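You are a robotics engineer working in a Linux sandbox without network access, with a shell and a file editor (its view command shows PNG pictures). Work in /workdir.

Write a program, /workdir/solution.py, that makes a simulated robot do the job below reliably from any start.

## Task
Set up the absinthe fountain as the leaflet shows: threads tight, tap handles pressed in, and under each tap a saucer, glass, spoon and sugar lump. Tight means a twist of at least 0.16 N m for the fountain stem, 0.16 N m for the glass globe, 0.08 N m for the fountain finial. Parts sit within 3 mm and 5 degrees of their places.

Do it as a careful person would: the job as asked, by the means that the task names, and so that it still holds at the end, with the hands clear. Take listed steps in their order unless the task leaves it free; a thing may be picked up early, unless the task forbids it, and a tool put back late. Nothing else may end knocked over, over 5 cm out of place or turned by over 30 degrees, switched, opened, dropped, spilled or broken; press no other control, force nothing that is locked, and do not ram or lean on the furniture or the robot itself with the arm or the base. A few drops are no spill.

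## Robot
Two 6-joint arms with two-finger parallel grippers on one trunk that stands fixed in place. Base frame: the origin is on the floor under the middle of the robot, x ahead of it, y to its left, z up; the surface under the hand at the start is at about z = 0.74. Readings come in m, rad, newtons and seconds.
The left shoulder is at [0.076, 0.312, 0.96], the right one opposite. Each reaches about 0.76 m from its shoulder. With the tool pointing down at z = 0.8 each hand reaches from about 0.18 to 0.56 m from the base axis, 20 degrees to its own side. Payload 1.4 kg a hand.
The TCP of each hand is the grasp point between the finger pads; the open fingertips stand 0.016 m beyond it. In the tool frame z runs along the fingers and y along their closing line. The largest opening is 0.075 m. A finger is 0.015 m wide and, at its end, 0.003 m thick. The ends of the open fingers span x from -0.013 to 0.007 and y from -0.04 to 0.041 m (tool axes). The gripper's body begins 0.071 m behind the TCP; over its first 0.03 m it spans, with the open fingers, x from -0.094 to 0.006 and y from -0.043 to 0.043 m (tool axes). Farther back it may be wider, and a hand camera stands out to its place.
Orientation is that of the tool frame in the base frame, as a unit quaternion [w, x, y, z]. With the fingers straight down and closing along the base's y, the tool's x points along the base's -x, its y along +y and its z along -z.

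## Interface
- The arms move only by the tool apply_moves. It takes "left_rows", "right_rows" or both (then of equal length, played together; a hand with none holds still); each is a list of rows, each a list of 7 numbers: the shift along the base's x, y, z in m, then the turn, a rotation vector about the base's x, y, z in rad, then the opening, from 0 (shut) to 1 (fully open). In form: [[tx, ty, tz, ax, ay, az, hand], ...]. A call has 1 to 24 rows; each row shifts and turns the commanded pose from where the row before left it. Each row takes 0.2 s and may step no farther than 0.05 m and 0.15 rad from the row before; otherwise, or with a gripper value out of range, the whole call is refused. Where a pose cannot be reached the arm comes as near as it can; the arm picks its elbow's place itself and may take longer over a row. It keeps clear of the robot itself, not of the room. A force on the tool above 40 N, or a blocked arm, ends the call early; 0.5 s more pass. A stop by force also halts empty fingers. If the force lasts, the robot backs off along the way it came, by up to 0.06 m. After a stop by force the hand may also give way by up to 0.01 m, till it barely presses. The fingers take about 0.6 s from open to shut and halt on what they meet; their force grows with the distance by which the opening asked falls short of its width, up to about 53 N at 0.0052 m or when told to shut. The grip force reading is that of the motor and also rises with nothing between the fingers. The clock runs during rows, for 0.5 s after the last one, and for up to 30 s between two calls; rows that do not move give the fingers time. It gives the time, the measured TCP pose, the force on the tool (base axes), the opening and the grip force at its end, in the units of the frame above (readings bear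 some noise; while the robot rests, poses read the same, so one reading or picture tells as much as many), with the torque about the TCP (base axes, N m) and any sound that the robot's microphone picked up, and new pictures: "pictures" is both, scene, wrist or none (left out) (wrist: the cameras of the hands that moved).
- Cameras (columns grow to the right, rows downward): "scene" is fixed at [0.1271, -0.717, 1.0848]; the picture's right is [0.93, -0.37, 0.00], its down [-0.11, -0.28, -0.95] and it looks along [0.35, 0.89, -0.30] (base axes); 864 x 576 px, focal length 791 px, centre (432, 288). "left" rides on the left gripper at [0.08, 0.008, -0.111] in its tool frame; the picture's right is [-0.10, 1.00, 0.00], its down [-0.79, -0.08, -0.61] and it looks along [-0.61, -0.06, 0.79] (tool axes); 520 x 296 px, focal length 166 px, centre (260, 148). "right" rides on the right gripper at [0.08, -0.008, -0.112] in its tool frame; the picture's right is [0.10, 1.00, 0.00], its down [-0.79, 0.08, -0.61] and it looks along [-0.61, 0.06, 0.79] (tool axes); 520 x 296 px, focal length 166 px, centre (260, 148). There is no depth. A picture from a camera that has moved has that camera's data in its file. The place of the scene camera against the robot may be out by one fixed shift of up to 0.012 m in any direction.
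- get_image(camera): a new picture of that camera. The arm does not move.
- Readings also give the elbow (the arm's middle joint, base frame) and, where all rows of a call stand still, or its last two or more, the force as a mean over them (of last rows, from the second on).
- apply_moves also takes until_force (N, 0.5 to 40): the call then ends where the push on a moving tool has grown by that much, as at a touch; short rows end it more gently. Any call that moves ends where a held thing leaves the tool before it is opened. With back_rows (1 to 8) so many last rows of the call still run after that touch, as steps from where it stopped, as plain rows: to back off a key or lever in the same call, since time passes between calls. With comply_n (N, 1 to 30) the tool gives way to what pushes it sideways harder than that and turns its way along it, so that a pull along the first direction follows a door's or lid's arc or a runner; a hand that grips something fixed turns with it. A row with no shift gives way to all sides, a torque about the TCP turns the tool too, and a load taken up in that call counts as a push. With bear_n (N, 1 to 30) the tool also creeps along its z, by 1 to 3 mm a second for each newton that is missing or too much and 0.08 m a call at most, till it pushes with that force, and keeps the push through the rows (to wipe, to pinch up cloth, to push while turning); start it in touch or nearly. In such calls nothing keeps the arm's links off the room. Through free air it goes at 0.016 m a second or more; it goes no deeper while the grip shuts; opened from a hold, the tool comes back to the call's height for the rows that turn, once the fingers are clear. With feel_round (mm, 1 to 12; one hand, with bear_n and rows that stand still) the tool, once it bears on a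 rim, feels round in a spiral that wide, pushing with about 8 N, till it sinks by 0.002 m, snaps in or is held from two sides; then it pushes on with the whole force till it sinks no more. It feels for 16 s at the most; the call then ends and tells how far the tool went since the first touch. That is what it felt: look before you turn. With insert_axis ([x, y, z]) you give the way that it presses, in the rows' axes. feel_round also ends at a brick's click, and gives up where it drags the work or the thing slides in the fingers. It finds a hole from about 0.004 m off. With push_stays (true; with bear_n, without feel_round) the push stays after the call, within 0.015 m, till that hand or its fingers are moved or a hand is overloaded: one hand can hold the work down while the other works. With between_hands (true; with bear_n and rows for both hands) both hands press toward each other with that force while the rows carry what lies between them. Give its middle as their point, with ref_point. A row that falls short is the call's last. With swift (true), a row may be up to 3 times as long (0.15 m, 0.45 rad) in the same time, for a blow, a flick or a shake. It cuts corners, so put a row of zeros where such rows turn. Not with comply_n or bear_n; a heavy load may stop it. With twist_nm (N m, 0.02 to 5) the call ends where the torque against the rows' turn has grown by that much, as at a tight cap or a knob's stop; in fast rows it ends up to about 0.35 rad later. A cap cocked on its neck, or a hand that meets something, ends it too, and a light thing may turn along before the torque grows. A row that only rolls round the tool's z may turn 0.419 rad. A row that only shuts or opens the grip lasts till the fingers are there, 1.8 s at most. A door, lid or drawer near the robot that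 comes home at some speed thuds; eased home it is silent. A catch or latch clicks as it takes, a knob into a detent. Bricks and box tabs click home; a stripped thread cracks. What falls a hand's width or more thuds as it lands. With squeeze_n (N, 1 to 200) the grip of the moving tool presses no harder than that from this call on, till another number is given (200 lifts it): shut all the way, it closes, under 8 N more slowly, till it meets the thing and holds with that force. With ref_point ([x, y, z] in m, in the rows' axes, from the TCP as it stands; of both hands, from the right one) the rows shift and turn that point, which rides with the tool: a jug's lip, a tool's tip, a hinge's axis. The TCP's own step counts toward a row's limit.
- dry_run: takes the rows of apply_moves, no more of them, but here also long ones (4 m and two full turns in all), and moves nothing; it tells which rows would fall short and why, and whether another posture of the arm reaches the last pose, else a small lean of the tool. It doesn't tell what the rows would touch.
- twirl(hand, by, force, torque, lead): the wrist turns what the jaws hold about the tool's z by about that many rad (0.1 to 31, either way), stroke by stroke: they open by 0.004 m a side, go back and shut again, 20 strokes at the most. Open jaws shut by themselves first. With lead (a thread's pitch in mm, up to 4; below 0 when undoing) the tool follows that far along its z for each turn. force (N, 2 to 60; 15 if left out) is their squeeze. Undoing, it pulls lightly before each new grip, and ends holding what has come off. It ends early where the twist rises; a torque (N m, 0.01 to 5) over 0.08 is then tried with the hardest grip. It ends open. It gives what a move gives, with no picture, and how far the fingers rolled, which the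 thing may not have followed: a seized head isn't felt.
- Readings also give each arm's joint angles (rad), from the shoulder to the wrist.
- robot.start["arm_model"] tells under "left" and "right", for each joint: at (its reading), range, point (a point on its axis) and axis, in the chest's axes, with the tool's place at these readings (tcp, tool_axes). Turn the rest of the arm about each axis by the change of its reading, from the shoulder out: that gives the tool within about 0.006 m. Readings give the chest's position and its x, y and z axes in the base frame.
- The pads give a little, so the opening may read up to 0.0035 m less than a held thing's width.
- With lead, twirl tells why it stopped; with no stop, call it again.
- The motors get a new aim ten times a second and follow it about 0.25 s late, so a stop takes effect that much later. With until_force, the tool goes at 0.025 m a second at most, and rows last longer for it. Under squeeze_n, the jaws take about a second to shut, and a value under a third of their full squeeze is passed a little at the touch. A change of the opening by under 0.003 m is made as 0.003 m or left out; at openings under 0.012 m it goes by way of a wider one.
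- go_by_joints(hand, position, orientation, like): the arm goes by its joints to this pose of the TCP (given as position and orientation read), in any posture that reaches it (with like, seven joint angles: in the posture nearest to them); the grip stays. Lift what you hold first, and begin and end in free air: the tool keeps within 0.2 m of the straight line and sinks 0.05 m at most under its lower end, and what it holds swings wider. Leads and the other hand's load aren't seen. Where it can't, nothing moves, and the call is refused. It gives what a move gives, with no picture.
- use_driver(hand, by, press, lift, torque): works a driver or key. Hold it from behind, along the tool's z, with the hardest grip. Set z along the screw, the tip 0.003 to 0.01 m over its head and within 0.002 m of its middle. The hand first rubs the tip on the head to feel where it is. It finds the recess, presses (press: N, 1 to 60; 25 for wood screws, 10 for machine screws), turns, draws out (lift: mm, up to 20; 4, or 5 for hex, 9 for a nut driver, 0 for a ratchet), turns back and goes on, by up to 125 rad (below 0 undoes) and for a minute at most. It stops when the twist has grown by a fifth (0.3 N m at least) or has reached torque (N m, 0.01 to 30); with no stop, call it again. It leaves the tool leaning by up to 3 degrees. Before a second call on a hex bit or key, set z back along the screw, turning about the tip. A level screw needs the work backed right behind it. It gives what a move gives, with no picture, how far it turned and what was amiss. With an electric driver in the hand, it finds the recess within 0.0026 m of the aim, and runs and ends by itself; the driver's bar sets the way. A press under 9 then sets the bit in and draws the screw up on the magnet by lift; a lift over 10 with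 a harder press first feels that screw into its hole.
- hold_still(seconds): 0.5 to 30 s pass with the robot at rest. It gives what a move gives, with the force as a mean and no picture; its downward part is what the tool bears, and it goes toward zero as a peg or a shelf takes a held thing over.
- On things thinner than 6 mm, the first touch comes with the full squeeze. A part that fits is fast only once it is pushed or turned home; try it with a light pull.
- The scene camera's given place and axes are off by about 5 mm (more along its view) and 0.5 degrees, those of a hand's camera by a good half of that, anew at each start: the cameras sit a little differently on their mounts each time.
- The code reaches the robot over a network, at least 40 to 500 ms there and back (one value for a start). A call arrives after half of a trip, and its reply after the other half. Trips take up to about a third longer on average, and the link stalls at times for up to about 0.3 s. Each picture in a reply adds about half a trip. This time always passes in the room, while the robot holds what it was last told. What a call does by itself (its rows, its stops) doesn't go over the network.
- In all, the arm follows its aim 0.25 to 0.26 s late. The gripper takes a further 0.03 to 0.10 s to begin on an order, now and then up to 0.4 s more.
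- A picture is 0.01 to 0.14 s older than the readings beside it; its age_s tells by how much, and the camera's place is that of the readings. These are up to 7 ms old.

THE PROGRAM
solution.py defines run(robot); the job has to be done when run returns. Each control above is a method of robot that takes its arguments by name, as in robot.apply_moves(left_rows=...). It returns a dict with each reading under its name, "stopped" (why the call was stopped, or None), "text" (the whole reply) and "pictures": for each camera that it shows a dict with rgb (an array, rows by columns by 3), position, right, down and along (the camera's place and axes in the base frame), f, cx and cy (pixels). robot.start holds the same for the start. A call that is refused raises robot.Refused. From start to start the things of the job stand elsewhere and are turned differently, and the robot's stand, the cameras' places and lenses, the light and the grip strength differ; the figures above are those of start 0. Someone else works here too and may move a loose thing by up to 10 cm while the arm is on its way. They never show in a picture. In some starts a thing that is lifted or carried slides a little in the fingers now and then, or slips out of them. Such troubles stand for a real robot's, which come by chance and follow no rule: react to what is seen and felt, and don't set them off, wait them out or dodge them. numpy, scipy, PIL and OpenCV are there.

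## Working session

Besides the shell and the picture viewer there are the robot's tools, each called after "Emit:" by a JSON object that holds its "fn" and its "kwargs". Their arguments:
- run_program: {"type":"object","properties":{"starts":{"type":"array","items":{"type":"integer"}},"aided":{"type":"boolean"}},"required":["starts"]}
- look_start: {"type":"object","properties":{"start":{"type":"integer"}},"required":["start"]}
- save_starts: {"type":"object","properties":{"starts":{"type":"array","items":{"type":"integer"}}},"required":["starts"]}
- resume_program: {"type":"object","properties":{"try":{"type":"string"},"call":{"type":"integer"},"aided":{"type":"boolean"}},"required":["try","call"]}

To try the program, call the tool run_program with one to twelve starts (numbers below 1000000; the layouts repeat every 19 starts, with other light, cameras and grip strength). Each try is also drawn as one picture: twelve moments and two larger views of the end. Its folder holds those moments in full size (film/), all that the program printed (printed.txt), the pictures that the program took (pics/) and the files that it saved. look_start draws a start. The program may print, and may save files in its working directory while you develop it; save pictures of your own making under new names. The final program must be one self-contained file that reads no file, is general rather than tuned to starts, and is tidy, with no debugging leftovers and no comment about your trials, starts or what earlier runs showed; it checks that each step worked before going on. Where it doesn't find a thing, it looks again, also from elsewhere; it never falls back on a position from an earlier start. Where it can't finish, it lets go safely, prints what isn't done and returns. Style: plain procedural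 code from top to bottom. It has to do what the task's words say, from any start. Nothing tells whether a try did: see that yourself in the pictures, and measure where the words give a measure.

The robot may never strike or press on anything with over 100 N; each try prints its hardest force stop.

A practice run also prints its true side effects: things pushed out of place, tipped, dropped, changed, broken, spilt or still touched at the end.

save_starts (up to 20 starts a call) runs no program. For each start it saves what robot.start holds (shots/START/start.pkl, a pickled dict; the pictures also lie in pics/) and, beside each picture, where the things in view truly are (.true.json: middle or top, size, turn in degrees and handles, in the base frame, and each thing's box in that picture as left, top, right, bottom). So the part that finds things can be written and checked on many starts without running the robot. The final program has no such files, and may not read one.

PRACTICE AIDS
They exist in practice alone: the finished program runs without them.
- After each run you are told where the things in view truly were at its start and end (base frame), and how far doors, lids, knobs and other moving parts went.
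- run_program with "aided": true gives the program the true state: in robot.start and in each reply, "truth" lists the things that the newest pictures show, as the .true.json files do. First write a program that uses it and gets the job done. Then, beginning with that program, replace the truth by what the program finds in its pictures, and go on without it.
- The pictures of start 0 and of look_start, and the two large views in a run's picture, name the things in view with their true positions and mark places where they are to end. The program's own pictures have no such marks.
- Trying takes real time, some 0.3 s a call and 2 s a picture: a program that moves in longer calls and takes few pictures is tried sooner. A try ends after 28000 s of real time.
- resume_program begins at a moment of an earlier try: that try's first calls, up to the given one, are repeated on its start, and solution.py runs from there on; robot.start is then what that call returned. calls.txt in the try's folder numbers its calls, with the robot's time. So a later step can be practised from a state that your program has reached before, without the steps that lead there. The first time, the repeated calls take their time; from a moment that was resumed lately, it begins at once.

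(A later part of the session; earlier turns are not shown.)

```bash
cd /workdir; cat src/handle.py src/look.py
```

```text
SQUEEZE = {"stem": 60, "bar": 40, "washer": 6, "globe": 35, "glass": 40, "sugar": 6}
TWIST_GRIP = {"stem": 1.4, "globe": 0.47, "finial": 1.0}


def joints_for(hand, T):
    q, reach = solve(hand, T)
    if np.min(reach) < -0.03:
        raise Trouble(f"a pose is out of the {hand} arm's reach")
    return q


def set_fingers(hand, opening, **options):
    send(hand, [aimed(hand)] * 3, opening, **options)


def reach_round(thing, hand, grip, way, from_afar=True):
    """Brings the open fingers round a thing, looking at it anew on the way there."""
    park(other(hand))
    thing.pose, S.gap[hand], views = way.place, grip.opening, []
    back = -(way.place @ grip.frame)[:3, 2]
    shifts = way.empty[-1] + np.array([0.05 * (back + up()), 0.07 * up(), 0.07 * back, 0.03 * (back + up())])
    q, reach = solve(hand, shifted(way.place @ grip.frame, shifts))
    for shift in [*shifts[(reach > 0) & (clearance(hand, q) > 0.02) & from_afar][:1], way.empty[-1]]:
        travel(hand, joints_for(hand, shifted(thing.pose @ grip.frame, shift)))
        views.append(look(hand))
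        check_place(thing, views)
        if norm(carry(thing.pose, grip.contact) - carry(way.place, grip.contact)) > 0.008 or difference(thing.shape, way.place, thing.pose)[1] > 0.12:
            raise Trouble(f"the {thing.name} lies otherwise than was thought")
    settle(hand, joints_for(hand, shifted(thing.pose @ grip.frame, way.empty[-1])), tolerance=0.0015)
    follow(hand, joints_for(hand, shifted(thing.pose @ grip.frame, np.r_[way.empty[::-1], [np.zeros(3)]])), 0.3)
    settle(hand, joints_for(hand, thing.pose @ grip.frame), tolerance=0.0015)
    check_place(thing, views + [snap(hand)], 0.002)
    settle(hand, joints_for(hand, thing.pose @ grip.frame))


def has_hold(hand, width):
    return max(width - 0.005, 0.4 * width) < gap(hand) < 1.1 * width + 0.004


def withdraw(hand, opening, shifts):
    """Opens the fingers and draws them straight away."""
    T = tool(hand)
    set_fingers(hand, opening)
    follow(hand, solve(hand, shifted(T, shifts))[0], 0.3)


def pick(thing, move):
    hand, grip = move.hand, move.grip
    reach_round(thing, hand, grip, move.start)
    set_fingers(hand, 0, squeeze_n=SQUEEZE.get(thing.kind, 30))
    log("  shut, expected %.1f" % (grip.width * 1000), felt(hand))  # dev
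    if not has_hold(hand, grip.width):
        withdraw(hand, grip.opening, move.start.empty)
        raise Trouble(f"the fingers did not close on the {thing.name}")
    T, grip.width = tool(hand), gap(hand)
    thing.in_hand = inv(T) @ thing.pose
    thing.in_hand[1, 3] -= carry(thing.in_hand, grip.contact)[1]
    thing.hand, thing.grip, thing.parent, S.held[hand] = hand, grip, None, thing
    follow(hand, solve(hand, shifted(T, move.start.loaded))[0], 0.3)
    check_hold(thing, [look(hand)])


def over(thing, place, heights):
    """Joint angles that hold a thing at heights over a place."""
    return joints_for(thing.hand, shifted(place, np.multiply.outer(heights, up())) @ inv(thing.in_hand))


def height_over(thing, place):
    return (world_pose(thing)[:3, 3] - place[:3, 3]) @ up()


def lower(thing, place, height, tolerance=0.0008):
    """Brings a held thing's foot straight up or down, and then precisely, to a height over a place; tells whether it met nothing."""
    follow(thing.hand, over(thing, place, np.linspace(height_over(thing, place), height, 5)[1:]), 0.25)
    return settle(thing.hand, over(thing, place, height), thing.in_hand[:3, 3], tolerance)


def lift_off(thing, place, height, why):
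    follow(thing.hand, over(thing, place, np.linspace(height_over(thing, place), height, 8)[1:]), 0.25)
    raise Trouble(f"the {thing.name} {why}")


def creep(thing, place, bottom):
    """Lowers a held thing in short, corrected steps till it is down at a height over a place or rests on something.

    It gives how far aside its foot was at the last free step.
    """
    top = height_over(thing, place)
    heights = np.linspace(top, bottom - 0.003, max(int((top - bottom) / 0.0017), 0) + 4)
    goals, foot = over(thing, place, heights), world_pose(thing)[:3, 3] - place[:3, 3]
    for last, goal, height in zip(goals, goals[1:], heights[1:]):
        free = height_over(thing, place)
        nudge(thing.hand, goal, thing.in_hand[:3, 3], goal - last)
        if height_over(thing, place) < free - 0.001:
            foot = world_pose(thing)[:3, 3] - place[:3, 3]
        if not bottom < height_over(thing, place) < height + 0.0035:
            break
    return horizontal(foot)


def touch_down(thing, place):
    """Feels at what height a held thing meets its place, and centres it just over that; gives the place at that height."""
    creep(thing, place, -0.003)
    log("  crept", (world_pose(thing)[:3, 3] - place[:3, 3]) * 1000, felt(thing.hand))  # dev
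    place = shifted(place, min(height_over(thing, place), 0.003) * up())
    lower(thing, place, 0.0012, 0.0006)
    log("  centred", (world_pose(thing)[:3, 3] - place[:3, 3]) * 1000, felt(thing.hand))  # dev
    return place


def feel_in(thing, place, mouth):
    """Dabs a held thing on the likeliest spots round its place till it sinks past the mouth; gives the place as it was felt, or None."""
    spots = 0.0013 * rng.normal(size=(400, 2)) @ S.table[:3, :2].T
    odds, spot = np.ones(len(spots)), np.zeros(3)
    for _ in range(7):
        aside = spot + creep(thing, shifted(place, spot), mouth - 0.003)
        log("  dab", spot * 1000, aside * 1000, "h %.1f mouth %.1f" % (height_over(thing, place) * 1000, mouth * 1000), felt(thing.hand))  # dev
        if height_over(thing, place) < mouth - 0.0025:
            return shifted(place, (spot + aside * (thing.grip.contact[2] < 0.06)) / 2)
        odds *= 0.15 + 0.85 * ramp(norm(spots - aside, axis=1), 0.0007, 0.0016)
        spot = spots[((norm(spots - spots[:, None], axis=2) < 0.001) @ odds).argmax()]
        lower(thing, shifted(place, spot), height_over(thing, place) + 0.003)
    return None


def insert(thing, place, mouth):
    """Takes a held thing from just over the mouth down to its place; gives that place as it was felt."""
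    felt_place = feel_in(thing, place, mouth)
    for height in [*np.arange(mouth - 0.018, 0.004, -0.025), 0]:
        if felt_place is not None and height_over(thing, place) > height + 0.002:
            follow(thing.hand, over(thing, felt_place, np.linspace(height_over(thing, place), height, 4)[1:]), 0.25)
            log("  at %.1f" % (height * 1000), (world_pose(thing)[:3, 3] - place[:3, 3]) * 1000, felt(thing.hand))  # dev
            if height_over(thing, place) > height + 0.005:
                felt_place = feel_in(thing, felt_place, height_over(thing, place))
    if felt_place is None:
        lift_off(thing, place, mouth + 0.012, "did not go in")
    return felt_place


def release(thing, place, way):
    """Leaves a held thing at its place; the weight of a heavy one is handed over before the fingers open."""
    hand, q = thing.hand, over(thing, place, 0.0)
    let_go(thing)
    if thing.shape.mass > 0.1:
        follow(hand, q, 0.25)
        log("  handed", (carry(tool(hand), thing.in_hand[:3, 3]) - place[:3, 3]) * 1000, felt(hand))  # dev
    thing.pose = place
    withdraw(hand, thing.grip.opening, way.empty)


def approach(thing, where):
    """How a held thing gets from here to a site, with a clear path to the top of its way down; or None."""
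    park(other(thing.hand))
    way = landing(thing, where)
    if way:
        way.path = plan_route(thing.hand, over(thing, way.place, way.loaded[-1] @ up()), 0.027)
    return way if way and way.path is not None else None


def check_carried(thing, way, views):
    """Makes sure that a thing over its place still sits in the fingers as it did when its way was planned."""
    check_hold(thing, views)
    shift, turn = difference(thing.shape, way.in_hand, thing.in_hand)
    if shift > 0.008 or turn > 0.12:
        sunk = way.loaded[-1] @ up() - height_over(thing, way.place)
        follow(thing.hand, solve(thing.hand, shifted(tool(thing.hand), np.clip(sunk, 0, 0.03) * up()))[0], 0.3)
        raise Trouble(f"the {thing.name} moved in the fingers")


def put_down(thing, way):
    hand = thing.hand
    go(hand, way.path, 0.8)
    check_carried(thing, way, [look(hand)])
    lower(thing, way.place, 0.0005, 0.0012)
    release(thing, way.place, way)
    check_place(thing, [look(hand)], 0.004)


def post_helper(thing, way, point, parent):
    """Brings the other hand's camera to where it sees a point across the view of the working hand; tells whether it could."""
    hand, helper = thing.hand, other(thing.hand)
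    T = way.place @ inv(thing.in_hand)
    facing = solve(hand, shifted(T, np.array([np.zeros(3), way.empty[-1]])))[0]
    own = carry(tool(hand), S.mount[hand][:3, 3]) - point
    goal = viewpoint(helper, point, 0.35, [own, -own], [parent.name], facing=facing)
    if goal is not None:
        travel(helper, goal)
        send(helper, [aimed(helper)])
    return goal is not None


def align(thing, parent, views):
    """Fits a held thing and what it is to go on together, starting from several heights."""
    pairs = [(holding(thing), resting(parent)) for _ in range(3)]
    for (carried, base), lift in zip(pairs, (0, 0.003, -0.003)):
        carried.place = carried.start @ pose(p=lift * EZ)
        fit([carried, base], views)
    carried, base = max(pairs, key=lambda pair: pair[0].support + pair[1].support)
    note("align", thing, carried, views); note("align", parent, base, views)  # dev
    if not borne_out(parent, base):
        lose(family(parent)[-1], "is not where it was")
    thing.in_hand = carried.place
    shift_thing(parent, base.place)


def inspect(thing, views):
    """Fits a thing that has been left on its seat; gives how far it is off sideways and upward (m), and turned (rad)."""
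    parent = thing.parent
    for again in (False, True):
        if again:
            views = glance(middle(thing), 3, skip=[t.name for t in family(thing)])
        placed, base = guess(thing.shape, thing.pose, doubt(thing.pose, 0.003, 0.003, 0.04, 0.08, up()), [thing.name]), resting(parent, 0.001 if parent.parent else 0.003)
        fit([placed, base], views, (0.008, 0.006, 0.004, 0.002, 0.001, 0.0005, 0.0003)[0 if again else 2:])
        note("inspect", thing, placed, views); note("inspect", parent, base, views)  # dev
        if placed.counts.max(initial=0) >= 15 and borne_out(thing, placed):
            break
    else:
        if borne_out(parent, base) or not parent.parent:
            thing.parent = None
        lose(family(thing)[-1], "is not where it was put")
    thing.pose = parent.pose @ inv(base.place) @ placed.place
    off = thing.pose[:3, 3] - (parent.pose @ thing.seat)[:3, 3]
    turned = difference(thing.shape, parent.pose @ thing.seat, thing.pose)[1]
    log("  off", off * 1000, "%.1f deg" % (turned * 57.3))  # dev
    return horizontal(off), off @ up(), turned


def press(thing, place):
    """Pushes a held thing home, harder each time till it snaps in; the push is taken off again within the same move."""
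    hand, q = thing.hand, over(thing, place, 0.0)
    for force in FITTINGS[thing.kind].push * np.array([0.6, 0.72, 0.85, 1]):
        send(hand, [motor_aim(hand, q, share * force, place[:3, 3]) for share in np.interp(np.arange(1, 25), [0, 10, 15, 24], [0, 1, 1, 0.05])])
        log("  press", force, (world_pose(thing)[:3, 3] - place[:3, 3]) * 1000, felt(hand))  # dev
        if "snap" in S.now["text"] or "click" in S.now["text"]:
            break


def start_thread(thing, place, mouth):
    """Turns a held part onto its thread under a light push, and makes sure that a pull no longer lifts it; gives where it then stands."""
    hand, foot = thing.hand, place[:3, 3]
    places = place @ pose(axis_turn(2, -np.linspace(0, FITTINGS[thing.kind].start, 9)))
    q = joints_for(hand, places @ inv(thing.in_hand))
    follow(hand, q, 0.3, 5 + 9.81 * thing.shape.mass, foot)
    low = height_over(thing, place)
    log("  turned", (world_pose(thing)[:3, 3] - place[:3, 3]) * 1000, felt(hand))  # dev
    follow(hand, q[-1], 0.25, -3.5, foot)
    log("  pulled", (world_pose(thing)[:3, 3] - place[:3, 3]) * 1000, felt(hand))  # dev
    if height_over(thing, place) > low + 0.003:
        lift_off(thing, places[-1], mouth + 0.012, "did not catch its thread")
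    return places


def twist_on(thing, hand):
    """The twist with which a thing resists a clockwise turn; a high one is the mean of three readings."""
    twists = []
    while len(twists) < (3 if sum(twists) > 0.07 else 1):
        if twists:
            send(hand, [aimed(hand)])
        twists.append((S.now[hand + "_moment"] + np.cross(tool(hand)[:3, 3] - thing.pose[:3, 3], S.now[hand + "_force"])) @ up())
    return np.mean(twists)


def tighten(thing):
    """Screws a started part down, stroke by stroke, till it has twice stood firm against well over the twist that it needs.

    The fingers squeeze so lightly that they slip before the work is moved.
    """
    how, stroke = FITTINGS[thing.kind], turning_grip(thing, FITTINGS[thing.kind].bear)
    hand, grip, twists, firm = stroke.hand, stroke.grip, [], 0
    log("===== tighten", thing.name, hand, "c%.1f" % stroke.cost, grip.contact * 1000, len(stroke.angles), "pitch %.0f" % np.degrees(np.arcsin(-grip.frame[2, 2])))  # dev
    reach_round(thing, hand, grip, stroke)
    seat = thing.parent.pose @ thing.seat
    for _ in range(int(50 / stroke.angles[-1])):
        slips = (np.array(twists) > 0.12).sum()
        set_fingers(hand, 0, squeeze_n=min(TWIST_GRIP[thing.kind] / grip.width * 1.06 ** min(slips, 8), 60))
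        if not has_hold(hand, grip.width):
            break
        sink = np.clip(0.0002 * stroke.angles, 0, max(height_over(thing, seat), 0))
        q = joints_for(hand, thing.pose @ pose(axis_turn(2, -stroke.angles), -np.outer(sink, EZ)) @ grip.frame)
        for first in range(1, len(q), 2):
            last = min(first + 1, len(q) - 1)
            follow(hand, q[first:last + 1], 0.8, how.bear, thing.pose[:3, 3])
            twists.append(twist_on(thing, hand))
            firm += twists[-1] > 1.25 * how.thread + np.clip(np.median(twists), 0, 0.05)
            if firm == 2:
                break
        log("  stroke", " ".join("%.2f" % t for t in twists[-(last + 1) // 2:]), (tool(hand)[:3, 3] - fk(hand, q[last])[:3, 3]) * 1000, felt(hand))  # dev
        follow(hand, q[last], 0.25)
        thing.pose = shifted(thing.pose, -sink[last] * up())
        if thing.kind == "finial":
            shift_thing(thing.parent, shifted(thing.parent.pose, horizontal((tool(hand) - fk(hand, q[last]))[:3, 3])))
        set_fingers(hand, grip.opening)
        follow(hand, joints_for(hand, thing.pose @ pose(axis_turn(2, -stroke.angles[last::-1])) @ grip.frame), 0.9)
        if firm == 2:
            break
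        settle(hand, joints_for(hand, thing.pose @ grip.frame), tolerance=0.0015, tries=2)
    withdraw(hand, grip.opening, stroke.empty)
    if firm < 2:
        raise Trouble(f"the {thing.name} did not come tight")
    return [hand]


def mount(thing, parent, way):
    """Carries a held thing over its seat, lines it up by sight, and leaves it there; gives the hands that can see it."""
    how, hand = FITTINGS[thing.kind], thing.hand
    relative, mouth = inv(parent.pose) @ way.place, way.loaded[-1] @ up() - 0.012
    go(hand, way.path, 0.8)
    hands = [hand] + [other(hand)] * post_helper(thing, way, way.place[:3, 3] + (mouth + 0.004) * up(), parent)
    for height in (mouth + 0.004, mouth + 0.0029):
        views = [snap(each) for each in hands]
        if height > mouth + 0.003 or abs(gap(hand) - thing.grip.width) > 0.0006:
            check_carried(thing, way, views)
        align(thing, parent, views)
        place = parent.pose @ relative
        settle(hand, over(thing, place, height_over(thing, place)), thing.in_hand[:3, 3], 0.002)
        if not lower(thing, place, height, 0.0006) and height_over(thing, place) > height + 0.003:
            lift_off(thing, place, mouth + 0.02, "met something over its seat")
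    if how.feels:
        place = insert(thing, place, mouth)
    else:
        place = touch_down(thing, place)
    if how.push:
        place = shifted(place, -how.stop * up())
        press(thing, place)
    if how.start:
        park(other(hand))
        places = start_thread(thing, place, mouth)
        place, way.empty = places[-1], way.empty @ (places[-1] @ inv(place))[:3, :3].T
    release(thing, place, way)
    return hands
LEAST_SUPPORT = {"glass": 0.11, "globe": 0.1, "sugar": 0.18, "saucer": 0.18, "spoon": 0.18}


def look(hand):
    send(hand, [aimed(hand)])
    return snap(hand)


def viewpoint(hand, point, rise, shun=(), skip=(), near=0.12, facing=(), count=6000):
    """Joint angles at which a hand's camera has a clear, near view of a point, or None.

    It looks down by about the angle of rise and across the shunned directions, and keeps off the other arm at the joint angles it faces.
    """
    bearing = np.arctan2(point[1] - 0.3 * SIDE[hand], point[0] - 0.06)
    R = aim(bearing + rng.uniform(-1.5, 1.5, count), rng.uniform(-0.4, 1.9, count), rng.normal(size=count) * 0.6)
    ray = unit(np.c_[rng.uniform(-0.9, 0.9, count), rng.uniform(-0.55, 0, count), np.ones(count)]) * near * 4 ** rng.uniform(size=(count, 1))
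    T = pose(R, point - (R @ carry(S.mount[hand], ray)[..., None])[..., 0])
    q, reach = solve(hand, T)
    eyes = carry(T, S.mount[hand][:3, 3])
    ways = unit(eyes - point)
    cost = np.log(norm(ray, axis=1)) + np.abs(np.arcsin(ways[:, 2]) - rise) + 0.6 * norm(ray[:, :2] / ray[:, 2:] + (0, 0.25), axis=1) + 0.3 * posture_cost(q, reach)
    cost += sum(1.2 * np.maximum(ways @ unit(way), 0) ** 2 for way in shun)
    others = [arm_balls(other(hand), angles, gap(other(hand))) for angles in [joints(other(hand)), *facing]]
    skip = (*skip, *[thing.name for thing in S.held.values() if thing])
    order = np.nonzero(reach > 0.02)[0]
    for some in np.array_split(order[np.argsort(cost[order])], len(order) // 80 + 1):
        line = point + (eyes[some, None] - point) * np.linspace(0.12, 0.9, 16)[:, None]
        some = some[np.minimum(room_for(line, 0.0, skip), room_between(line, 0.0, others[0])) > 0.004] if len(some) else some
        if len(some):
            balls = arm_balls(hand, q[some], gap(hand))
            clear = (clearance(hand, q[some]) > 0.025) & (np.min([room_between(balls, RADII, arm) for arm in others], 0) > 0.04)
            if clear.any():
                return q[some[clear][0]]
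    return None


def resting(thing, shift=0.003):
    """The guess that a thing rests where it was last seen."""
    tilt, turn = (0.004, 0.03) if thing.parent or thing.kind == "plinth" else (0.01 if thing.pose[:3, 2] @ up() > 0.99 else 0.03, 0.1)
    return guess(thing.shape, thing.pose, doubt(thing.pose, shift, 0.0012, tilt, turn, up()), [thing.name])


def holding(thing, start=None):
    """The guess that a thing is still in the hand, though it may have turned about the closing line and slid between the pads."""
    start = thing.in_hand if start is None else start
    A = np.kron(np.eye(2), start[:3, :3].T)
    A[3:, :3] = np.cross(thing.grip.contact, start[:3, :3]).T
    return guess(thing.shape, start, A @ np.diag(np.square([0.015, 0.03, 0.015, 0.002, 0.001, 0.002])) @ A.T, [thing.name], thing.hand)


def borne_out(thing, result):
    """Whether the newest pictures that show enough of a fitted thing agree with it."""
    shown = result.counts >= 15
    newest = shown & (result.times > result.times[shown].max(initial=0) - 2)
    return not shown.any() or min(result.support, 1.4 * result.each[newest].max()) > LEAST_SUPPORT.get(thing.kind, 0.22)


def difference(form, a, b):
    """How far apart (m) and how turned (rad) two places of a shape are, leaving out what its symmetry hides."""
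    off = inv(a) @ b
    spin, span = np.arctan2(off[1, 0] - off[0, 1], off[0, 0] + off[1, 1]), 2 * np.pi / max(form.folds, 1)
    tilt = np.arccos(np.clip(off[2, 2], -1, 1))
    return norm(carry(off, form.centre) - form.centre), np.hypot(tilt, ((spin + span / 2) % span - span / 2) * (form.folds > 0))


def shift_thing(thing, place):
    """Sets a thing's place, and takes along what is mounted on it."""
    for child in [t for t in S.things.values() if t.parent is thing]:
        shift_thing(child, place @ inv(thing.pose) @ child.pose)
    thing.pose = place


def check_place(thing, views, shift=0.003):
    """Fits a resting thing anew; a finial on its lid is found by the lid."""
    thing = thing.parent if thing.kind == "finial" and thing.parent else thing
    result = fit([resting(thing, shift)], views, (shift + 0.001, shift, 0.002, 0.001, 0.0005, 0.0003))
    note("place", thing, result, views)  # dev
    if borne_out(thing, result):
        shift_thing(thing, result.place)
    elif not (thing.parent and GLASS in thing.shape.paints):
        lose(family(thing)[-1], "is not where it was")


def hold_scan(thing, views):
    """Likely ways for a thing to sit in the fingers after it has turned and slid, each with how far-fetched it is."""
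    contact, down = carry(thing.in_hand, thing.grip.contact), -unit(up() @ tool(thing.hand)[:3, :3] * (1, 0, 1))
    turns = np.linspace(-1.3, 1.3, 2 * int(np.clip(thing.shape.size / 0.0025, 12, 24)) + 1)
    side = np.linspace(-1, 1, 41) * min(0.04, thing.shape.size)
    slides = np.stack(np.meshgrid(side, 0, side, indexing="ij"), -1)[:, 0]
    starts = [turn_about(contact, turn * EY) @ thing.in_hand for turn in turns]
    sums = np.array([sum(edge_scores(view, thing.shape, view.tools[thing.hand] @ start, slides @ view.tools[thing.hand][:3, :3].T, 70)
                         for view in views) for start in starts])
    odd = 0.03 * np.abs(turns)[:, None, None] + 0.3 * norm(slides, axis=-1) + 1.5 * norm(slides - np.maximum(slides @ down, 0)[..., None] * down, axis=-1)
    scores = sums[:, 0] / (sums[:, 1] + 3000) - 0.6 * odd
    peaks = np.argwhere(scores == ndimage.maximum_filter(scores, 5))
    return [(shifted(starts[k], slides[i, j]), odd[k, i, j]) for k, i, j in peaks[np.argsort(-scores[tuple(peaks.T)])[:6]]]


def check_hold(thing, views):
    """Finds how a thing sits in the hand."""
    grip, contact = thing.grip, carry(thing.in_hand, thing.grip.contact)
    result = fit([holding(thing)], views, (0.005, 0.003, 0.002, 0.001, 0.0005, 0.0003))
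    note("hold", thing, result, views)  # dev
    loosened = abs(gap(thing.hand) - grip.width) > 0.0006
    if loosened or result.support < 0.33:
        tries = [(fit([holding(thing, start)], views, (0.003, 0.002, 0.001, 0.0005, 0.0003)), odd) for start, odd in hold_scan(thing, views)]
        merit, best = max(((t.support * min(1, t.counts.sum() / 40) - odd, t) for t, odd in tries), key=lambda pair: pair[0])
        if merit > (1.05 if loosened else 1.25) * result.support + 0.01:
            note("hold again", thing, best, views)  # dev
            result = best
    thing.in_hand, grip.contact, grip.width = result.place, carry(inv(result.place), contact), gap(thing.hand)
    grip.opening = min(max(grip.opening, grip.width + 0.007), MAX_GAP)


def glance(point, count, height=None, skip=()):
    """New pictures of a point from several sides; the hands keep clear of whatever may stand round it up to a height."""
    views, ways = [], []
    hands = sorted(HANDS, key=lambda hand: (bool(S.held[hand]), abs(point[1] - 0.3 * SIDE[hand])))
    for rise in np.resize([0.8, 1.2, 0.6] if height else [0.4, 0.8], count):
        add_thing("unknown", KEEP_OFF, pose(S.table[:3, :3], point + (height or 0) * up())).absent = not height
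        goals = ((hand, viewpoint(hand, point, rise, ways, ["unknown", *skip], 0.18 if height else 0.14)) for hand in hands)
        hand, goal = next(((hand, goal) for hand, goal in goals if goal is not None), (None, None))
        del S.things["unknown"]
        path = hand and plan_route(hand, goal, 0.028)
        if path is not None:
            go(hand, path)
            views.append(look(hand))
            ways.append(views[-1].pose[:3, 3] - point)
    return views


def find_bar(bar):
    """Finds how the tap bar is turned on the stem."""
    views = glance(middle(bar), 3, skip=[t.name for t in S.things.values() if family(t)[-1] is family(bar)[-1]])
    places = bar.pose @ pose(axis_turn(2, rad(np.arange(-90, 90, 2))))
    sums = np.array([sum(edge_scores(view, bar.shape, place, np.zeros((1, 3)), 100)[:, 0] for view in views) + np.zeros(2) for place in places])
    S.fields.clear()
    shift_thing(bar, places[(sums[:, 0] / (sums[:, 1] + 3000)).argmax()])
    check_place(bar, views, 0.002)


def relocate(thing):
    """Looks for a lost thing round its last place, and then farther and farther off."""
    spot, views = carry(inv(S.table), middle(thing))[:2], []
    members = [t.name for t in S.things.values() if family(t)[-1] is thing]
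    for hand in HANDS:
        if not S.held[hand]:
            park(hand)
    for reach in (0.12, 0.25, 1.3)[min(thing.misses // 2, 2):]:
        low, high = np.clip([spot - reach, spot + reach], -TABLE_HALF - 0.02, TABLE_HALF + 0.02)
        xs, ys = (np.linspace(a, b, 2 * int(np.ceil((b - a) / 0.26)) + 1)[1::2] for a, b in zip(low, high))
        for y, x in product(ys, xs):
            views += glance(carry(S.table, np.array([x, y, 0.02])), 4 if reach < 0.2 else 2, min(2 * thing.shape.size, 0.15) - 0.02, members)
        for thorough in (False, True)[:1 + (reach < 0.2)]:
            result = search(thing.kind, views, low, high, members, thorough)
            S.fields.clear()
            if result:  # dev
                note("found %.2f" % result.score, thing, result, best_views(views, carry(result.start, thing.shape.centre), 8))  # dev
            if result and result.score > 1.3 * LEAST_SUPPORT.get(thing.kind, 0.22):
                shift_thing(thing, min(like_places(thing.shape, result.place), key=lambda place: norm(place - thing.pose)))
                thing.lost, thing.absent, thing.misses = False, False, thing.misses + 1
                if "bar" in members[1:]:
                    find_bar(S.things["bar"])
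                return
    raise Impasse(f"the {thing.name} cannot be found")
```

```bash
cd /workdir; cat src/job.py src/seats.py src/survey.py src/sight.py; cat t/x24.py
```

```text
STEPS = [("stem", "plinth", at(z=20)), ("bar", "stem", at(z=210)), ("washer", "bar", at(z=18.4)), ("globe", "bar", at(z=21.4)),
         ("handle 1", "bar", at(86, 0, 8.7)), ("handle 2", "bar", at(-86, 0, 8.7)), ("guard", "globe", at(z=20.5)),
         ("finial", "lid", at(z=28)), ("lid", "globe", at(z=132.4)),
         ("saucer 1", "plinth", at(117.5, 0, 15)), ("saucer 2", "plinth", at(-117.5, 0, 15)),
         ("glass 1", "saucer 1", at(z=4.5)), ("glass 2", "saucer 2", at(z=4.5)),
         ("spoon 1", "glass 1", at(z=125, turn=(0, 0, 90))), ("spoon 2", "glass 2", at(z=125, turn=(0, 0, 90))),
         ("sugar 1", "spoon 1", at(z=2)), ("sugar 2", "spoon 2", at(z=2))]
STOCK = ["plinth", "leaflet", "saucer 1", "saucer 2", "holder", "bar", "bar stand", "rack", "washer", "washer stand", "lid", "stem", "dish",
         "finial", "handle 1", "handle 2", "spoon 1", "spoon 2", "globe", "glass 1", "glass 2", "guard", "sugar 1", "sugar 2"]


def take_stock(views):
    """Finds the table and everything on it; what the pictures do not show counts as lost."""
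    S.table, S.things = pose(p=TABLE_Z * EZ), {}
    find_table(views)
    for name in STOCK:
        kind, low, high = name.rstrip(" 12"), -TABLE_HALF - 0.02, TABLE_HALF + 0.02
        if kind == "sugar" and not S.things["dish"].lost:
            low, high = carry(inv(S.table), middle(S.things["dish"]))[:2] + np.array([[-0.03], [0.03]])
        result = search(kind, views, low, high)
        thing = add_thing(name, SHAPES[kind], result.place if result else S.table)
        thing.lost = thing.absent = not result or result.score < 0.15
        thing.misses = 4 * thing.lost
        log("  stock", name, "%.2f" % (result.score if result else 0), carry(inv(S.table), middle(thing)) * 1000)  # dev
        if kind in ("plinth", "dish"):
            level_table(views)
    S.fields.clear()
    add_thing("room", SURROUNDINGS, S.table)
    plinth = S.things["plinth"]
    plinth.pose = min(like_places(plinth.shape, plinth.pose), key=lambda place: place[1, 0])


def aside(thing, goal=None, away=None):
    """Free spots for a thing, the likeliest first: on its way to a goal, or away from a point that is to be cleared."""
    spots = free_spots(thing)
    cost = 4 * norm(spots[:, :3, 3] - middle(thing), axis=1) + 2 * (spots[:, 2, 2] < 0.9) + rng.exponential(0.3, len(spots))
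    cost += 10 * (norm(spots[:, :2, 3] - S.things["plinth"].pose[:2, 3], axis=1) < 0.25)
    if goal:
        cost += np.minimum(promise(thing, spots, {hand: hold_costs(hand, thing, goal) for hand in HANDS}), 8)
    if away is not None:
        cost += 10 * (norm(spots[:, :2, 3] - away[:2], axis=1) < 0.22)
    if thing.hand:
        T = spots[:, None] @ like_places(thing.shape, np.eye(4)) @ inv(thing.in_hand)
        low = over_table(thing.hand, T.reshape(-1, 4, 4), np.full(T[..., 0, 0].size, thing.grip.opening)).reshape(T.shape[:2]) < 0
        cost += 20 * ((solve(thing.hand, T)[1] < 0.05) | low).all(1)
    else:
        here = site(thing.shape, thing.pose, count=36)
        cost += np.minimum(promise(thing, spots, {hand: hold_costs(hand, thing, here) for hand in HANDS}), 30)
    return [spot_site(thing, spot) for spot in spots[np.argsort(cost)[:25]]]


def set_aside(thing, goal=None):
    """Puts a held thing down wherever its grip allows."""
    way = next(filter(None, (approach(thing, spot) for spot in aside(thing, goal))), None)
    if way is None:
        raise Trouble(f"there is no spot to put the {thing.name} down")
    log("===== aside", thing.name, way.place[:3, 3] * 1000)  # dev
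    put_down(thing, way)


def blocker_of(thing):
    """The loose part without which the hands get at a thing best, or None."""
    here, gains = site(thing.shape, thing.pose, count=36), {}
    near = [t for t in S.things.values() if t.kind in HOLDS and t is not thing and not t.parent and norm(middle(t) - middle(thing)) < 0.22]
    for each in near:
        each.absent = True
        gains[each.name] = sum(np.exp(-hold_costs(hand, thing, here)[0] / 3).sum() for hand in HANDS) * (1 + middle(each)[2] - middle(thing)[2])
        each.absent = False
    return max(near, key=lambda each: gains[each.name], default=None)


def fetch(thing, goal):
    """Picks a thing up, or first what is in the way of that; gives the site that it is to be carried to."""
    move = plan_move(thing, goal)
    if move is None:
        blocker = blocker_of(thing)
        moves = (plan_move(blocker, spot, 0) for spot in aside(blocker, away=middle(thing))[:3]) if blocker else ()
        thing, move = blocker, next(filter(None, moves), None)
    if move is None:
        raise Trouble("no grip is within reach")
    log("=====", thing.name, told(move), "final" if move.site is goal else "stop")  # dev
    pick(thing, move)
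    return None if move.site is goal else move.site


def advance(thing, parent, seat, plan):
    """Takes the next step that brings a thing onto its seat; tells whether it sits there then."""
    held, how, hands = S.held["left"] or S.held["right"], FITTINGS[thing.kind], []
    for each in list(S.things.values()):
        if each.lost:
            relocate(each)
    if thing.parent is None:
        goal = seat_site(thing, parent, seat if how.feels else inv(parent.pose) @ shifted(parent.pose @ seat, -parent.off / 2))
        if held is None:
            plan.stop = fetch(thing, goal)
            return False
        way = approach(held, plan.stop or goal) if plan.stop or held is thing else None
        if way is None:
            set_aside(held, goal if held is thing else None)
        elif plan.stop:
            put_down(held, way)
        if thing.hand is None:
            return False
        hands = mount(thing, parent, way)
        thing.parent, thing.seat, plan.tight = parent, seat, False
        if not how.thread:
            rest = min(like_places(thing.shape, parent.pose @ seat), key=lambda place: norm(place - thing.pose))
            thing.pose = shifted(rest, horizontal(thing.pose[:3, 3] - rest[:3, 3]))
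    if how.thread and not plan.tight:
        checkpoint(thing.name + "_started")  # dev
        hands, plan.tight = tighten(thing), True
    if thing.kind == "finial":
        del S.things[thing.name]
        parent.kind, parent.shape = "crowned lid", SHAPES["crowned lid"]
        return True
    aside_by, above, turned = inspect(thing, [look(hand) for hand in hands])
    leeway = 1 + 0.08 * plan.troubles
    if not how.thread and (norm(aside_by) > 0.0022 * leeway or abs(above) > 0.0026 * leeway or turned > 0.06 * leeway):
        thing.parent = None
        raise Trouble(f"the {thing.name} sits off its place")
    thing.pose, thing.off = shifted(parent.pose @ seat, aside_by), parent.off + aside_by
    return True


def install(name, parent_name, seat):
    thing, parent, plan = S.things[name], S.things[parent_name], Bag(stop=None, tight=False, troubles=0)
    for _ in range(30):
        try:
            if advance(thing, parent, seat, plan):
                checkpoint(name.replace(" ", ""))  # dev
                return
        except Trouble as trouble:
            log("TROUBLE", trouble)  # dev
            plan.troubles += 1
            if plan.troubles > 8:
                raise
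    raise Trouble(f"the {name} could not be brought to its place")
def fitting(mouth, stop=0, slack=((0, 0),), thread=0.0, start=0.0, bear=1.0, push=0.0, feels=True):
    """How a part meets its seat, in mm over it: where it first engages and how far it goes down freely.

    Slack lists tilts (rad) and further heights at which it may be let go. Thread is the twist (N m) that it needs, start the turn (rad)
    after which it stands by itself, and bear the push (N) that keeps the work still while it is turned. Push is the force (N) that presses
    it home, and a part that feels has to find a hole or a pin.
    """
    return Bag(mouth=mouth / 1000, stop=stop / 1000, slack=[(tilt, lift / 1000) for tilt, lift in slack], thread=thread, start=start,
               bear=bear, push=push, feels=feels)


FITTINGS = {
    "stem": fitting(13, 5, thread=0.16, start=1.0),
    "bar": fitting(30),
    "washer": fitting(11.6, slack=((0, 1), (0, 3), (0, 5))),
    "globe": fitting(8.6, 4, thread=0.16, start=1.0),
    "handle": fitting(13.7, 4, push=26),
    "guard": fitting(119.5, slack=((0, 5), (0, 8), (0, 11))),
    "finial": fitting(8.6, 4.5, thread=0.08, bear=19),
    "crowned lid": fitting(7.6),
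    "saucer": fitting(5, slack=((0, 0), (0, 2)), feels=False),
    "glass": fitting(14, feels=False),
    "spoon": fitting(0, feels=False),
    "sugar": fitting(0, slack=((0, 0), (0.2, 1), (-0.2, 1)), feels=False),
}


def family(thing):
    """A thing and all that it is mounted on."""
    return [thing] + family(thing.parent) if thing else []


def seat_site(thing, parent, seat):
    how = FITTINGS[thing.kind]
    skip = tuple(t.name for t in family(parent) + [t for t in S.things.values() if t.parent is parent and t.kind in ("washer", "guard")])
    return site(thing.shape, shifted(parent.pose @ seat, how.stop * up()), how.mouth - how.stop + 0.012, skip, how.start, how.slack, how.push)
TABLE_Z = 0.74
SURVEY = {
    "left": [(0.32, 0.40, 0.93, 10, 100, 10), (0.34, 0.50, 0.95, -50, 90, -40), (0.42, 0.61, 0.95, -30, 50, -30),
             (0.40, 0.68, 0.94, 30, 70, 20), (0.45, 0.58, 0.94, 40, 60, -20), (0.32, 0.58, 1.15, 10, 50, 60),
             (0.38, 0.56, 0.93, -10, 40, -10), (0.30, 0.49, 0.93, -10, 55, -70), (0.45, 0.30, 0.93, 30, 45, -40),
             (0.45, 0.33, 0.93, -60, 90, 50), (0.45, 0.11, 0.93, -60, 45, 20), (0.35, 0.11, 0.93, 0, 65, -10),
             (0.35, 0.19, 1.15, 0, 50, 50), (0.36, 0.15, 0.93, 40, 35, 70), (0.42, 0.10, 0.93, -60, 90, -50)],
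    "right": [(0.34, -0.35, 0.95, 90, 85, 60), (0.40, -0.38, 0.93, 60, 40, 20), (0.45, -0.28, 0.93, 70, 95, -50),
              (0.41, -0.01, 1.15, 50, 55, -100), (0.39, 0.11, 0.93, 60, 75, -70), (0.43, 0.15, 1.05, 20, 35, -50),
              (0.38, 0.10, 0.93, 60, 40, -100), (0.40, -0.02, 0.93, 40, 70, 20), (0.29, 0.01, 0.95, -40, 90, -30),
              (0.37, 0.11, 0.93, 50, 75, 50), (0.36, -0.03, 0.95, 10, 45, 70), (0.40, -0.20, 0.93, 50, 40, 60),
              (0.46, -0.10, 0.93, 0, 62, 0), (0.46, -0.26, 0.93, 0, 62, 0), (0.33, -0.22, 0.93, 0, 85, 0)]}


def rest_joints(hand):
    return solve(hand, pose(aim(rad(35) * SIDE[hand], rad(75)), (0.27, 0.47 * SIDE[hand], 1.03)))[0]


def park(hand):
    if np.abs(joints(hand) - rest_joints(hand)).max() > 0.1:
        travel(hand, rest_joints(hand))


def begin(robot):
    S.robot, S.now, S.things, S.fields, S.adrift = robot, robot.start, {}, {}, set()
    for hand in HANDS:
        S.offset[hand], S.flex[hand], S.mount[hand] = np.zeros(6), USUAL_FLEX.copy(), nominal_mount(hand)
        S.held[hand], S.sag[hand], S.gap[hand], S.aim[hand] = None, np.zeros(6), gap(hand), fk(hand, read_joints(hand))
    add_thing("table", shape(block((150, -1500, 0), (1500, 1500, 1000 * TABLE_Z), GREY)), np.eye(4))
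    add_thing("unknown", shape(block((200, -1500, 700), (1500, 1500, 885), GREY), block((560, -1500, 700), (1500, 1500, 1020), GREY)), np.eye(4))


def survey():
    """Looks over the table from many sides and calibrates both arms from those pictures."""
    views = []
    park("right")
    for hand in HANDS:
        for k, (x, y, z, *angles) in enumerate(SURVEY[hand]):
            S.gap[hand] = MAX_GAP * (k % 2)
            travel(hand, solve(hand, pose(aim(*rad(angles)), (x, y, z)))[0], 1.05, 0.012)
            send(hand, [aimed(hand)] * 2)
            views.append(snap(hand))
            describe(views[-1])
        park(hand)
    calibrate(views, match_views(views))
    return views
THIRDS = np.full(3, 1 / 3, np.float32)


def ramp(x, low, high):
    return np.clip((x - low) / (high - low), 0, 1)


def lookup(image, pixels):
    pixels = np.float32(pixels)
    return cv2.remap(image, pixels[..., 0], pixels[..., 1], cv2.INTER_LINEAR, borderMode=cv2.BORDER_REPLICATE)


def tints(view, rgb):
    """Warmth and yellow-green of colours, whatever their brightness and the camera's cast."""
    red, green, blue = (rgb[..., k] * view.balance[k] for k in range(3))
    total = red + green + blue + 30
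    return (red - blue) / total, (green - (red + blue) / 2) / total, total / 3 - 10


def likeness(view, rgb, material):
    """How well colours suit a material, from 0 to 1."""
    warm, green, light = tints(view, rgb)
    if material == GOLD:
        return np.maximum(ramp(warm, 0.08, 0.2) * ramp(green, -0.002, 0.025), ramp(light, 190, 220) * ramp(green, 0.008, 0.025))
    if material == WOOD:
        return ramp(warm, 0.07, 0.14) * ramp(green, 0.025, 0.005) * ramp(green, -0.1, -0.06)
    if material == RED:
        return ramp(green, -0.06, -0.12) * ramp(warm, 0.08, 0.18)
    if material == BLUE:
        return ramp(warm, -0.08, -0.18)
    if material == BLACK:
        return ramp(light, 0.8 * view.level, 0.5 * view.level)
    return ramp(light, 1.2 * view.level, 1.8 * view.level) * ramp(np.abs(warm), 0.14, 0.08)


def prepare(view):
    """Measures a picture's colour cast, the brightness of its greys and its grain."""
    rgb = np.float32(view.rgb[::3, ::3]).reshape(-1, 3)
    light = rgb.mean(1)
    grey = rgb[(np.ptp(rgb, axis=1) < 0.35 * light) & (light > 25) & (light < 235)]
    ratio = np.median(grey / grey.mean(1, keepdims=True), 0) if len(grey) > 100 else np.ones(3)
    view.mask, view.balance = hand_mask(view), np.float32(1 / ratio)
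    view.level = float(np.clip(np.percentile(light, 45), 45, 110))
    view.grain = float(np.median(np.abs(np.diff(np.float32(view.rgb[::4, :, 1]), 2, axis=1)))) / 1.65 + 0.5


def place_in(view, thing):
    return thing.pose if thing.hand is None else view.tools[thing.hand] @ thing.in_hand


def behind_hand(view, points):
    return lookup(view.mask, project(view, np.atleast_2d(points))[0][None])[0] > 0


def screens_before(view, centre, size, skip=()):
    """The pieces of the hands and the known things that may hide something round a point."""
    way = view.pose[:3, 3] - centre
    items = [(t.shape, place_in(view, t), 0.0006) for t in S.things.values() if t.name not in skip and t.since <= view.time and not t.absent]
    items += [(form, view.tools[hand] @ place, -0.0008) for hand in HANDS for form, place in hand_parts(view.gaps[hand])]
    screens = [screen for item in items for screen in opaque(*item)]
    frames, boxes = np.array([frame for _, frame, _ in screens]), np.array([piece.box for piece, _, _ in screens])
    share = np.linspace(0, 0.95, 20)[:, None]
    line = carry(inv(frames), centre + share * way)
    away = norm(np.maximum(np.maximum(boxes[:, :1] - line, line - boxes[:, 1:]), 0), axis=-1)
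    return [screen for screen, near in zip(screens, (away < (1 - share.T) * size + norm(way) / 40).any(1)) if near]


def behind_arm(view, points):
    balls, rays = view.arm[:, :3] - view.pose[:3, 3], points - view.pose[:3, 3]
    along, length = balls @ rays.T, rays ** 2 @ np.ones(3)
    nearest = np.clip(along / length, 0, 1)
    return (nearest * (nearest * length - 2 * along) < (view.arm[:, 3] ** 2 - balls ** 2 @ np.ones(3))[:, None]).any(0)


def in_picture(view, pixels, depth, border=3):
    return (depth > 0.02) & (np.abs(pixels[..., 0] - view.centre[0]) < view.centre[0] - border) & (
        np.abs(pixels[..., 1] - view.centre[1]) < view.centre[1] - border)


def edges_in(view, form, place, screens=(), most=200):
    """The edges of a shape that a picture should show."""
    points, normals, materials, outline = contour(form, place, view.pose[:3, 3])
    pixels, depth = project(view, points)
    kept = np.nonzero(in_picture(view, pixels, depth))[0]
    spacing = 1.6
    kept = kept[thinned(pixels[kept], spacing)]
    if len(kept) > 1.5 * most:
        kept = kept[thinned(pixels[kept], spacing * len(kept) / most / 1.2)]
    u, v = np.int32(pixels[kept] + 0.5).T
    kept = kept[(materials[kept] != GLASS) | (view.rgb[v, u].min(1) < 230)]
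    kept = kept[~blocked(opaque(form, place) + list(screens), points[kept], view.pose[:3, 3]) & ~behind_arm(view, points[kept])]
    across = unit((normals[kept] @ view.pose[:3, :3])[:, :2])
    return Bag(points=points[kept], normals=normals[kept], pixels=pixels[kept], depth=depth[kept], across=across,
               materials=materials[kept], outline=outline[kept])


def edge_profiles(view, edges, reach):
    """How strongly the picture shows each edge at offsets across it, in half pixels from -reach to reach."""
    offsets = np.arange(-2 * reach - 3, 2 * reach + 4) / 2
    line = edges.pixels[:, None] + offsets[:, None] * edges.across[:, None]
    along = edges.across[:, None, ::-1] * (0.9, -0.9)
    image = view.rgb
    left, middle, right = (np.float32(lookup(image, line + k * along)) for k in (-1, 0, 1))
    colours = (left + middle + right) / 3
    step = colours[:, 4:-2] - colours[:, 2:-4]
    change = np.sqrt(np.maximum(3 * step ** 2 @ THIRDS - 2 * (step @ THIRDS) ** 2, 0))
    sideways = np.sqrt((right - left)[:, 3:-3] ** 2 @ THIRDS) / 1.8
    floor = view.grain + 0.045 * (colours[:, 3:-3] @ THIRDS + 20)
    strength = change ** 2 / (change ** 2 + floor ** 2 + 2 * sideways ** 2)
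    cue = np.full(strength.shape, 0.3)
    for material in (GOLD, WOOD, RED, BLUE, WHITE):
        rows = (edges.materials == material) & edges.outline
        if rows.any():
            like = likeness(view, colours[rows], material)
            cue[rows] = np.clip(like[:, :-6] - like[:, 6:], -0.4, 1)
    return strength * (0.45 + 0.55 * cue), change


def peaks_of(strength, change):
    """Keeps the strengths only where the change is at its steepest, and tells the offsets of those places."""
    before, here, after = change[:, :-2], change[:, 1:-1], change[:, 2:]
    shift = np.clip((after - before) / np.maximum(2 * (2 * here - before - after), 1e-6), -0.5, 0.5)
    offsets = (np.arange(here.shape[1]) - (here.shape[1] - 1) / 2 + shift) / 2
    return strength[:, 1:-1] * ((here >= before) & (here > after)) * np.sqrt(np.sqrt(here / (here.max(1, keepdims=True) + 1e-6))), offsets


def edge_slopes(view, edges, place):
    """Pixels that each edge moves across itself for a turn about, and a shift along, the shape's own axes."""
    R = view.pose[:3, :3]
    pull = np.c_[edges.across, -((edges.pixels - view.centre) / view.f * edges.across).sum(1)] @ R.T * (view.f / edges.depth)[:, None]
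    return np.c_[np.cross(edges.points - place[:3, 3], pull) @ place[:3, :3], pull @ place[:3, :3]]


def guess(form, place, spread, skip=(), hand=None):
    """A shape's supposed place, in the base frame or a hand's tool frame; spread is its covariance in the shape's own axes."""
    return Bag(form=form, start=place, place=place, prior=np.linalg.inv(spread), skip=skip, hand=hand)


def edge_misses(view, form, place, screens, width):
    """How far each edge lies from the likeliest edge of the picture near it, with its weight, and how well the picture bears it out."""
    edges = edges_in(view, form, place, screens)
    if len(edges.points) < 8:
        return None
    scale = view.f / np.median(edges.depth)
    sigma = np.hypot(width * scale, 0.7)
    strength, offsets = peaks_of(*edge_profiles(view, edges, int(min(2.2 * sigma + 2, 24))))
    weights = strength * np.exp(-0.5 * (offsets / sigma) ** 2)
    best = np.arange(len(weights)), weights.argmax(1)
    glassy = edges.materials == GLASS
    trust = np.where(glassy, 0.1 / max(3, glassy.sum() / 25), 1 / max(3, (~glassy).sum() / 25))
    weight = trust * weights[best] ** 2 / (weights.sum(1) + 0.05) / (0.3 + 0.15 * sigma + 0.0002 * scale) ** 2
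    support = np.average((strength * np.exp(-0.5 * (offsets / np.hypot(0.8, 0.0005 * scale)) ** 2)).max(1), weights=1 - 0.7 * glassy)
    return Bag(slopes=np.c_[edge_slopes(view, edges, place), edges.across], miss=offsets[best], weight=weight, support=support, scale=scale)


def fit(guesses, views, ranges=(0.004, 0.002, 0.001, 0.0005, 0.0003)):
    """Fits the places of shapes to the edges in pictures, allowing each picture a small shift of its own."""
    size, holders = 6 * len(guesses), [item.hand for item in guesses]
    for item in guesses:
        item.frames = [np.eye(4) if item.hand is None else view.tools[item.hand] for view in views]
        item.screens = [screens_before(view, carry(frame @ item.start, item.form.centre), item.form.size + 0.01, item.skip)
                        for view, frame in zip(views, item.frames)]
    for width in ranges:
        H, g = linalg.block_diag(*[item.prior for item in guesses]), []
        for item in guesses:
            moved = inv(item.start) @ item.place
            g = np.r_[g, -item.prior @ np.r_[rotvec(moved[:3, :3]), moved[:3, 3]]]
            item.each, item.counts = np.zeros((2, len(views)))
        for v, view in enumerate(views):
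            A, b, shaky = np.zeros((size + 2, size + 2)), np.zeros(size + 2), 0.15
            for k, item in enumerate(guesses):
                seen = edge_misses(view, item.form, item.frames[v] @ item.place, item.screens[v], width)
                if seen:
                    own = np.r_[6 * k:6 * k + 6, size, size + 1]
                    A[np.ix_(own, own)] += seen.slopes.T @ (seen.slopes * seen.weight[:, None])
                    b[own] += seen.slopes.T @ (seen.weight * seen.miss)
                    item.each[v], item.counts[v] = seen.support, len(seen.miss)
                    shaky = shaky if view.hand in holders else np.hypot(0.3, 0.0005 * len(guesses) * seen.scale)
            share = A[:size, size:] @ np.linalg.inv(A[size:, size:] + np.eye(2) / shaky ** 2)
            H, g = H + A[:size, :size] - share @ A[size:, :size], g + b[:size] - share @ b[size:]
        for item, step in zip(guesses, np.linalg.solve(H, g).reshape(-1, 6)):
            item.place = item.place @ pose(rot(step[:3]), step[3:])
    for k, item in enumerate(guesses):
        weights = np.sqrt(np.minimum(item.counts, 100))
        item.spread, item.support = np.linalg.inv(H)[6 * k:6 * k + 6, 6 * k:6 * k + 6], float(item.each @ weights / (weights.sum() + 1e-9))
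        item.times = np.array([view.time for view in views])
    return guesses[0]


def doubt(place, shift, lift, tilt, turn, up=EZ):
    """A covariance in a shape's own axes, from spreads (m, rad) across and about the upright."""
    axis = place[:3, :3].T @ up
    along = np.outer(axis, axis)
    result = np.zeros((6, 6))
    result[:3, :3] = turn ** 2 * along + tilt ** 2 * (np.eye(3) - along)
    result[3:, 3:] = lift ** 2 * along + shift ** 2 * (np.eye(3) - along)
    return result
def ghost_tower():
    ghosts={n:add_thing('ghost '+n,S.things[n].shape,np.eye(4)) for n,p,seat in STEPS[:2]+STEPS[3:6]}
    for n,p,seat in STEPS[:2]+STEPS[3:6]: ghosts[n].pose=(ghosts[p].pose if p in ghosts else S.things[p].pose)@seat;ghosts[n].since=1e9
def main(robot):
    restore(robot);ghost_tower();data=[]
    for n,p,seat in STEPS[9:]:
        try: install(n,p,seat)
        except (Trouble,Impasse) as e: log('FAILED',n,e);break
        t=S.things[n];first=len(SHOTS)
        if t.kind in('saucer','glass'):
            V=glance(carry(t.pose,np.array([0,0,.015])),5 if t.kind=='glass' else 2,skip=[x.name for x in family(t)]);kept=t.pose;inspect(t,V);t.pose=kept
        T=truth_now();data.append((n,first,len(SHOTS),T));pickle.dump(data,open('truth.pkl','wb'))
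        log(' '.join('%s %s %s/%s'%(x['name'].split()[-1],np.rint(np.array(x['centre'])*1000).astype(int),x.get('yaw'),x.get('tilt')) for x in T if x['name'].split()[-1] in('plinth',t.kind.replace('sugar','lump'))))
```

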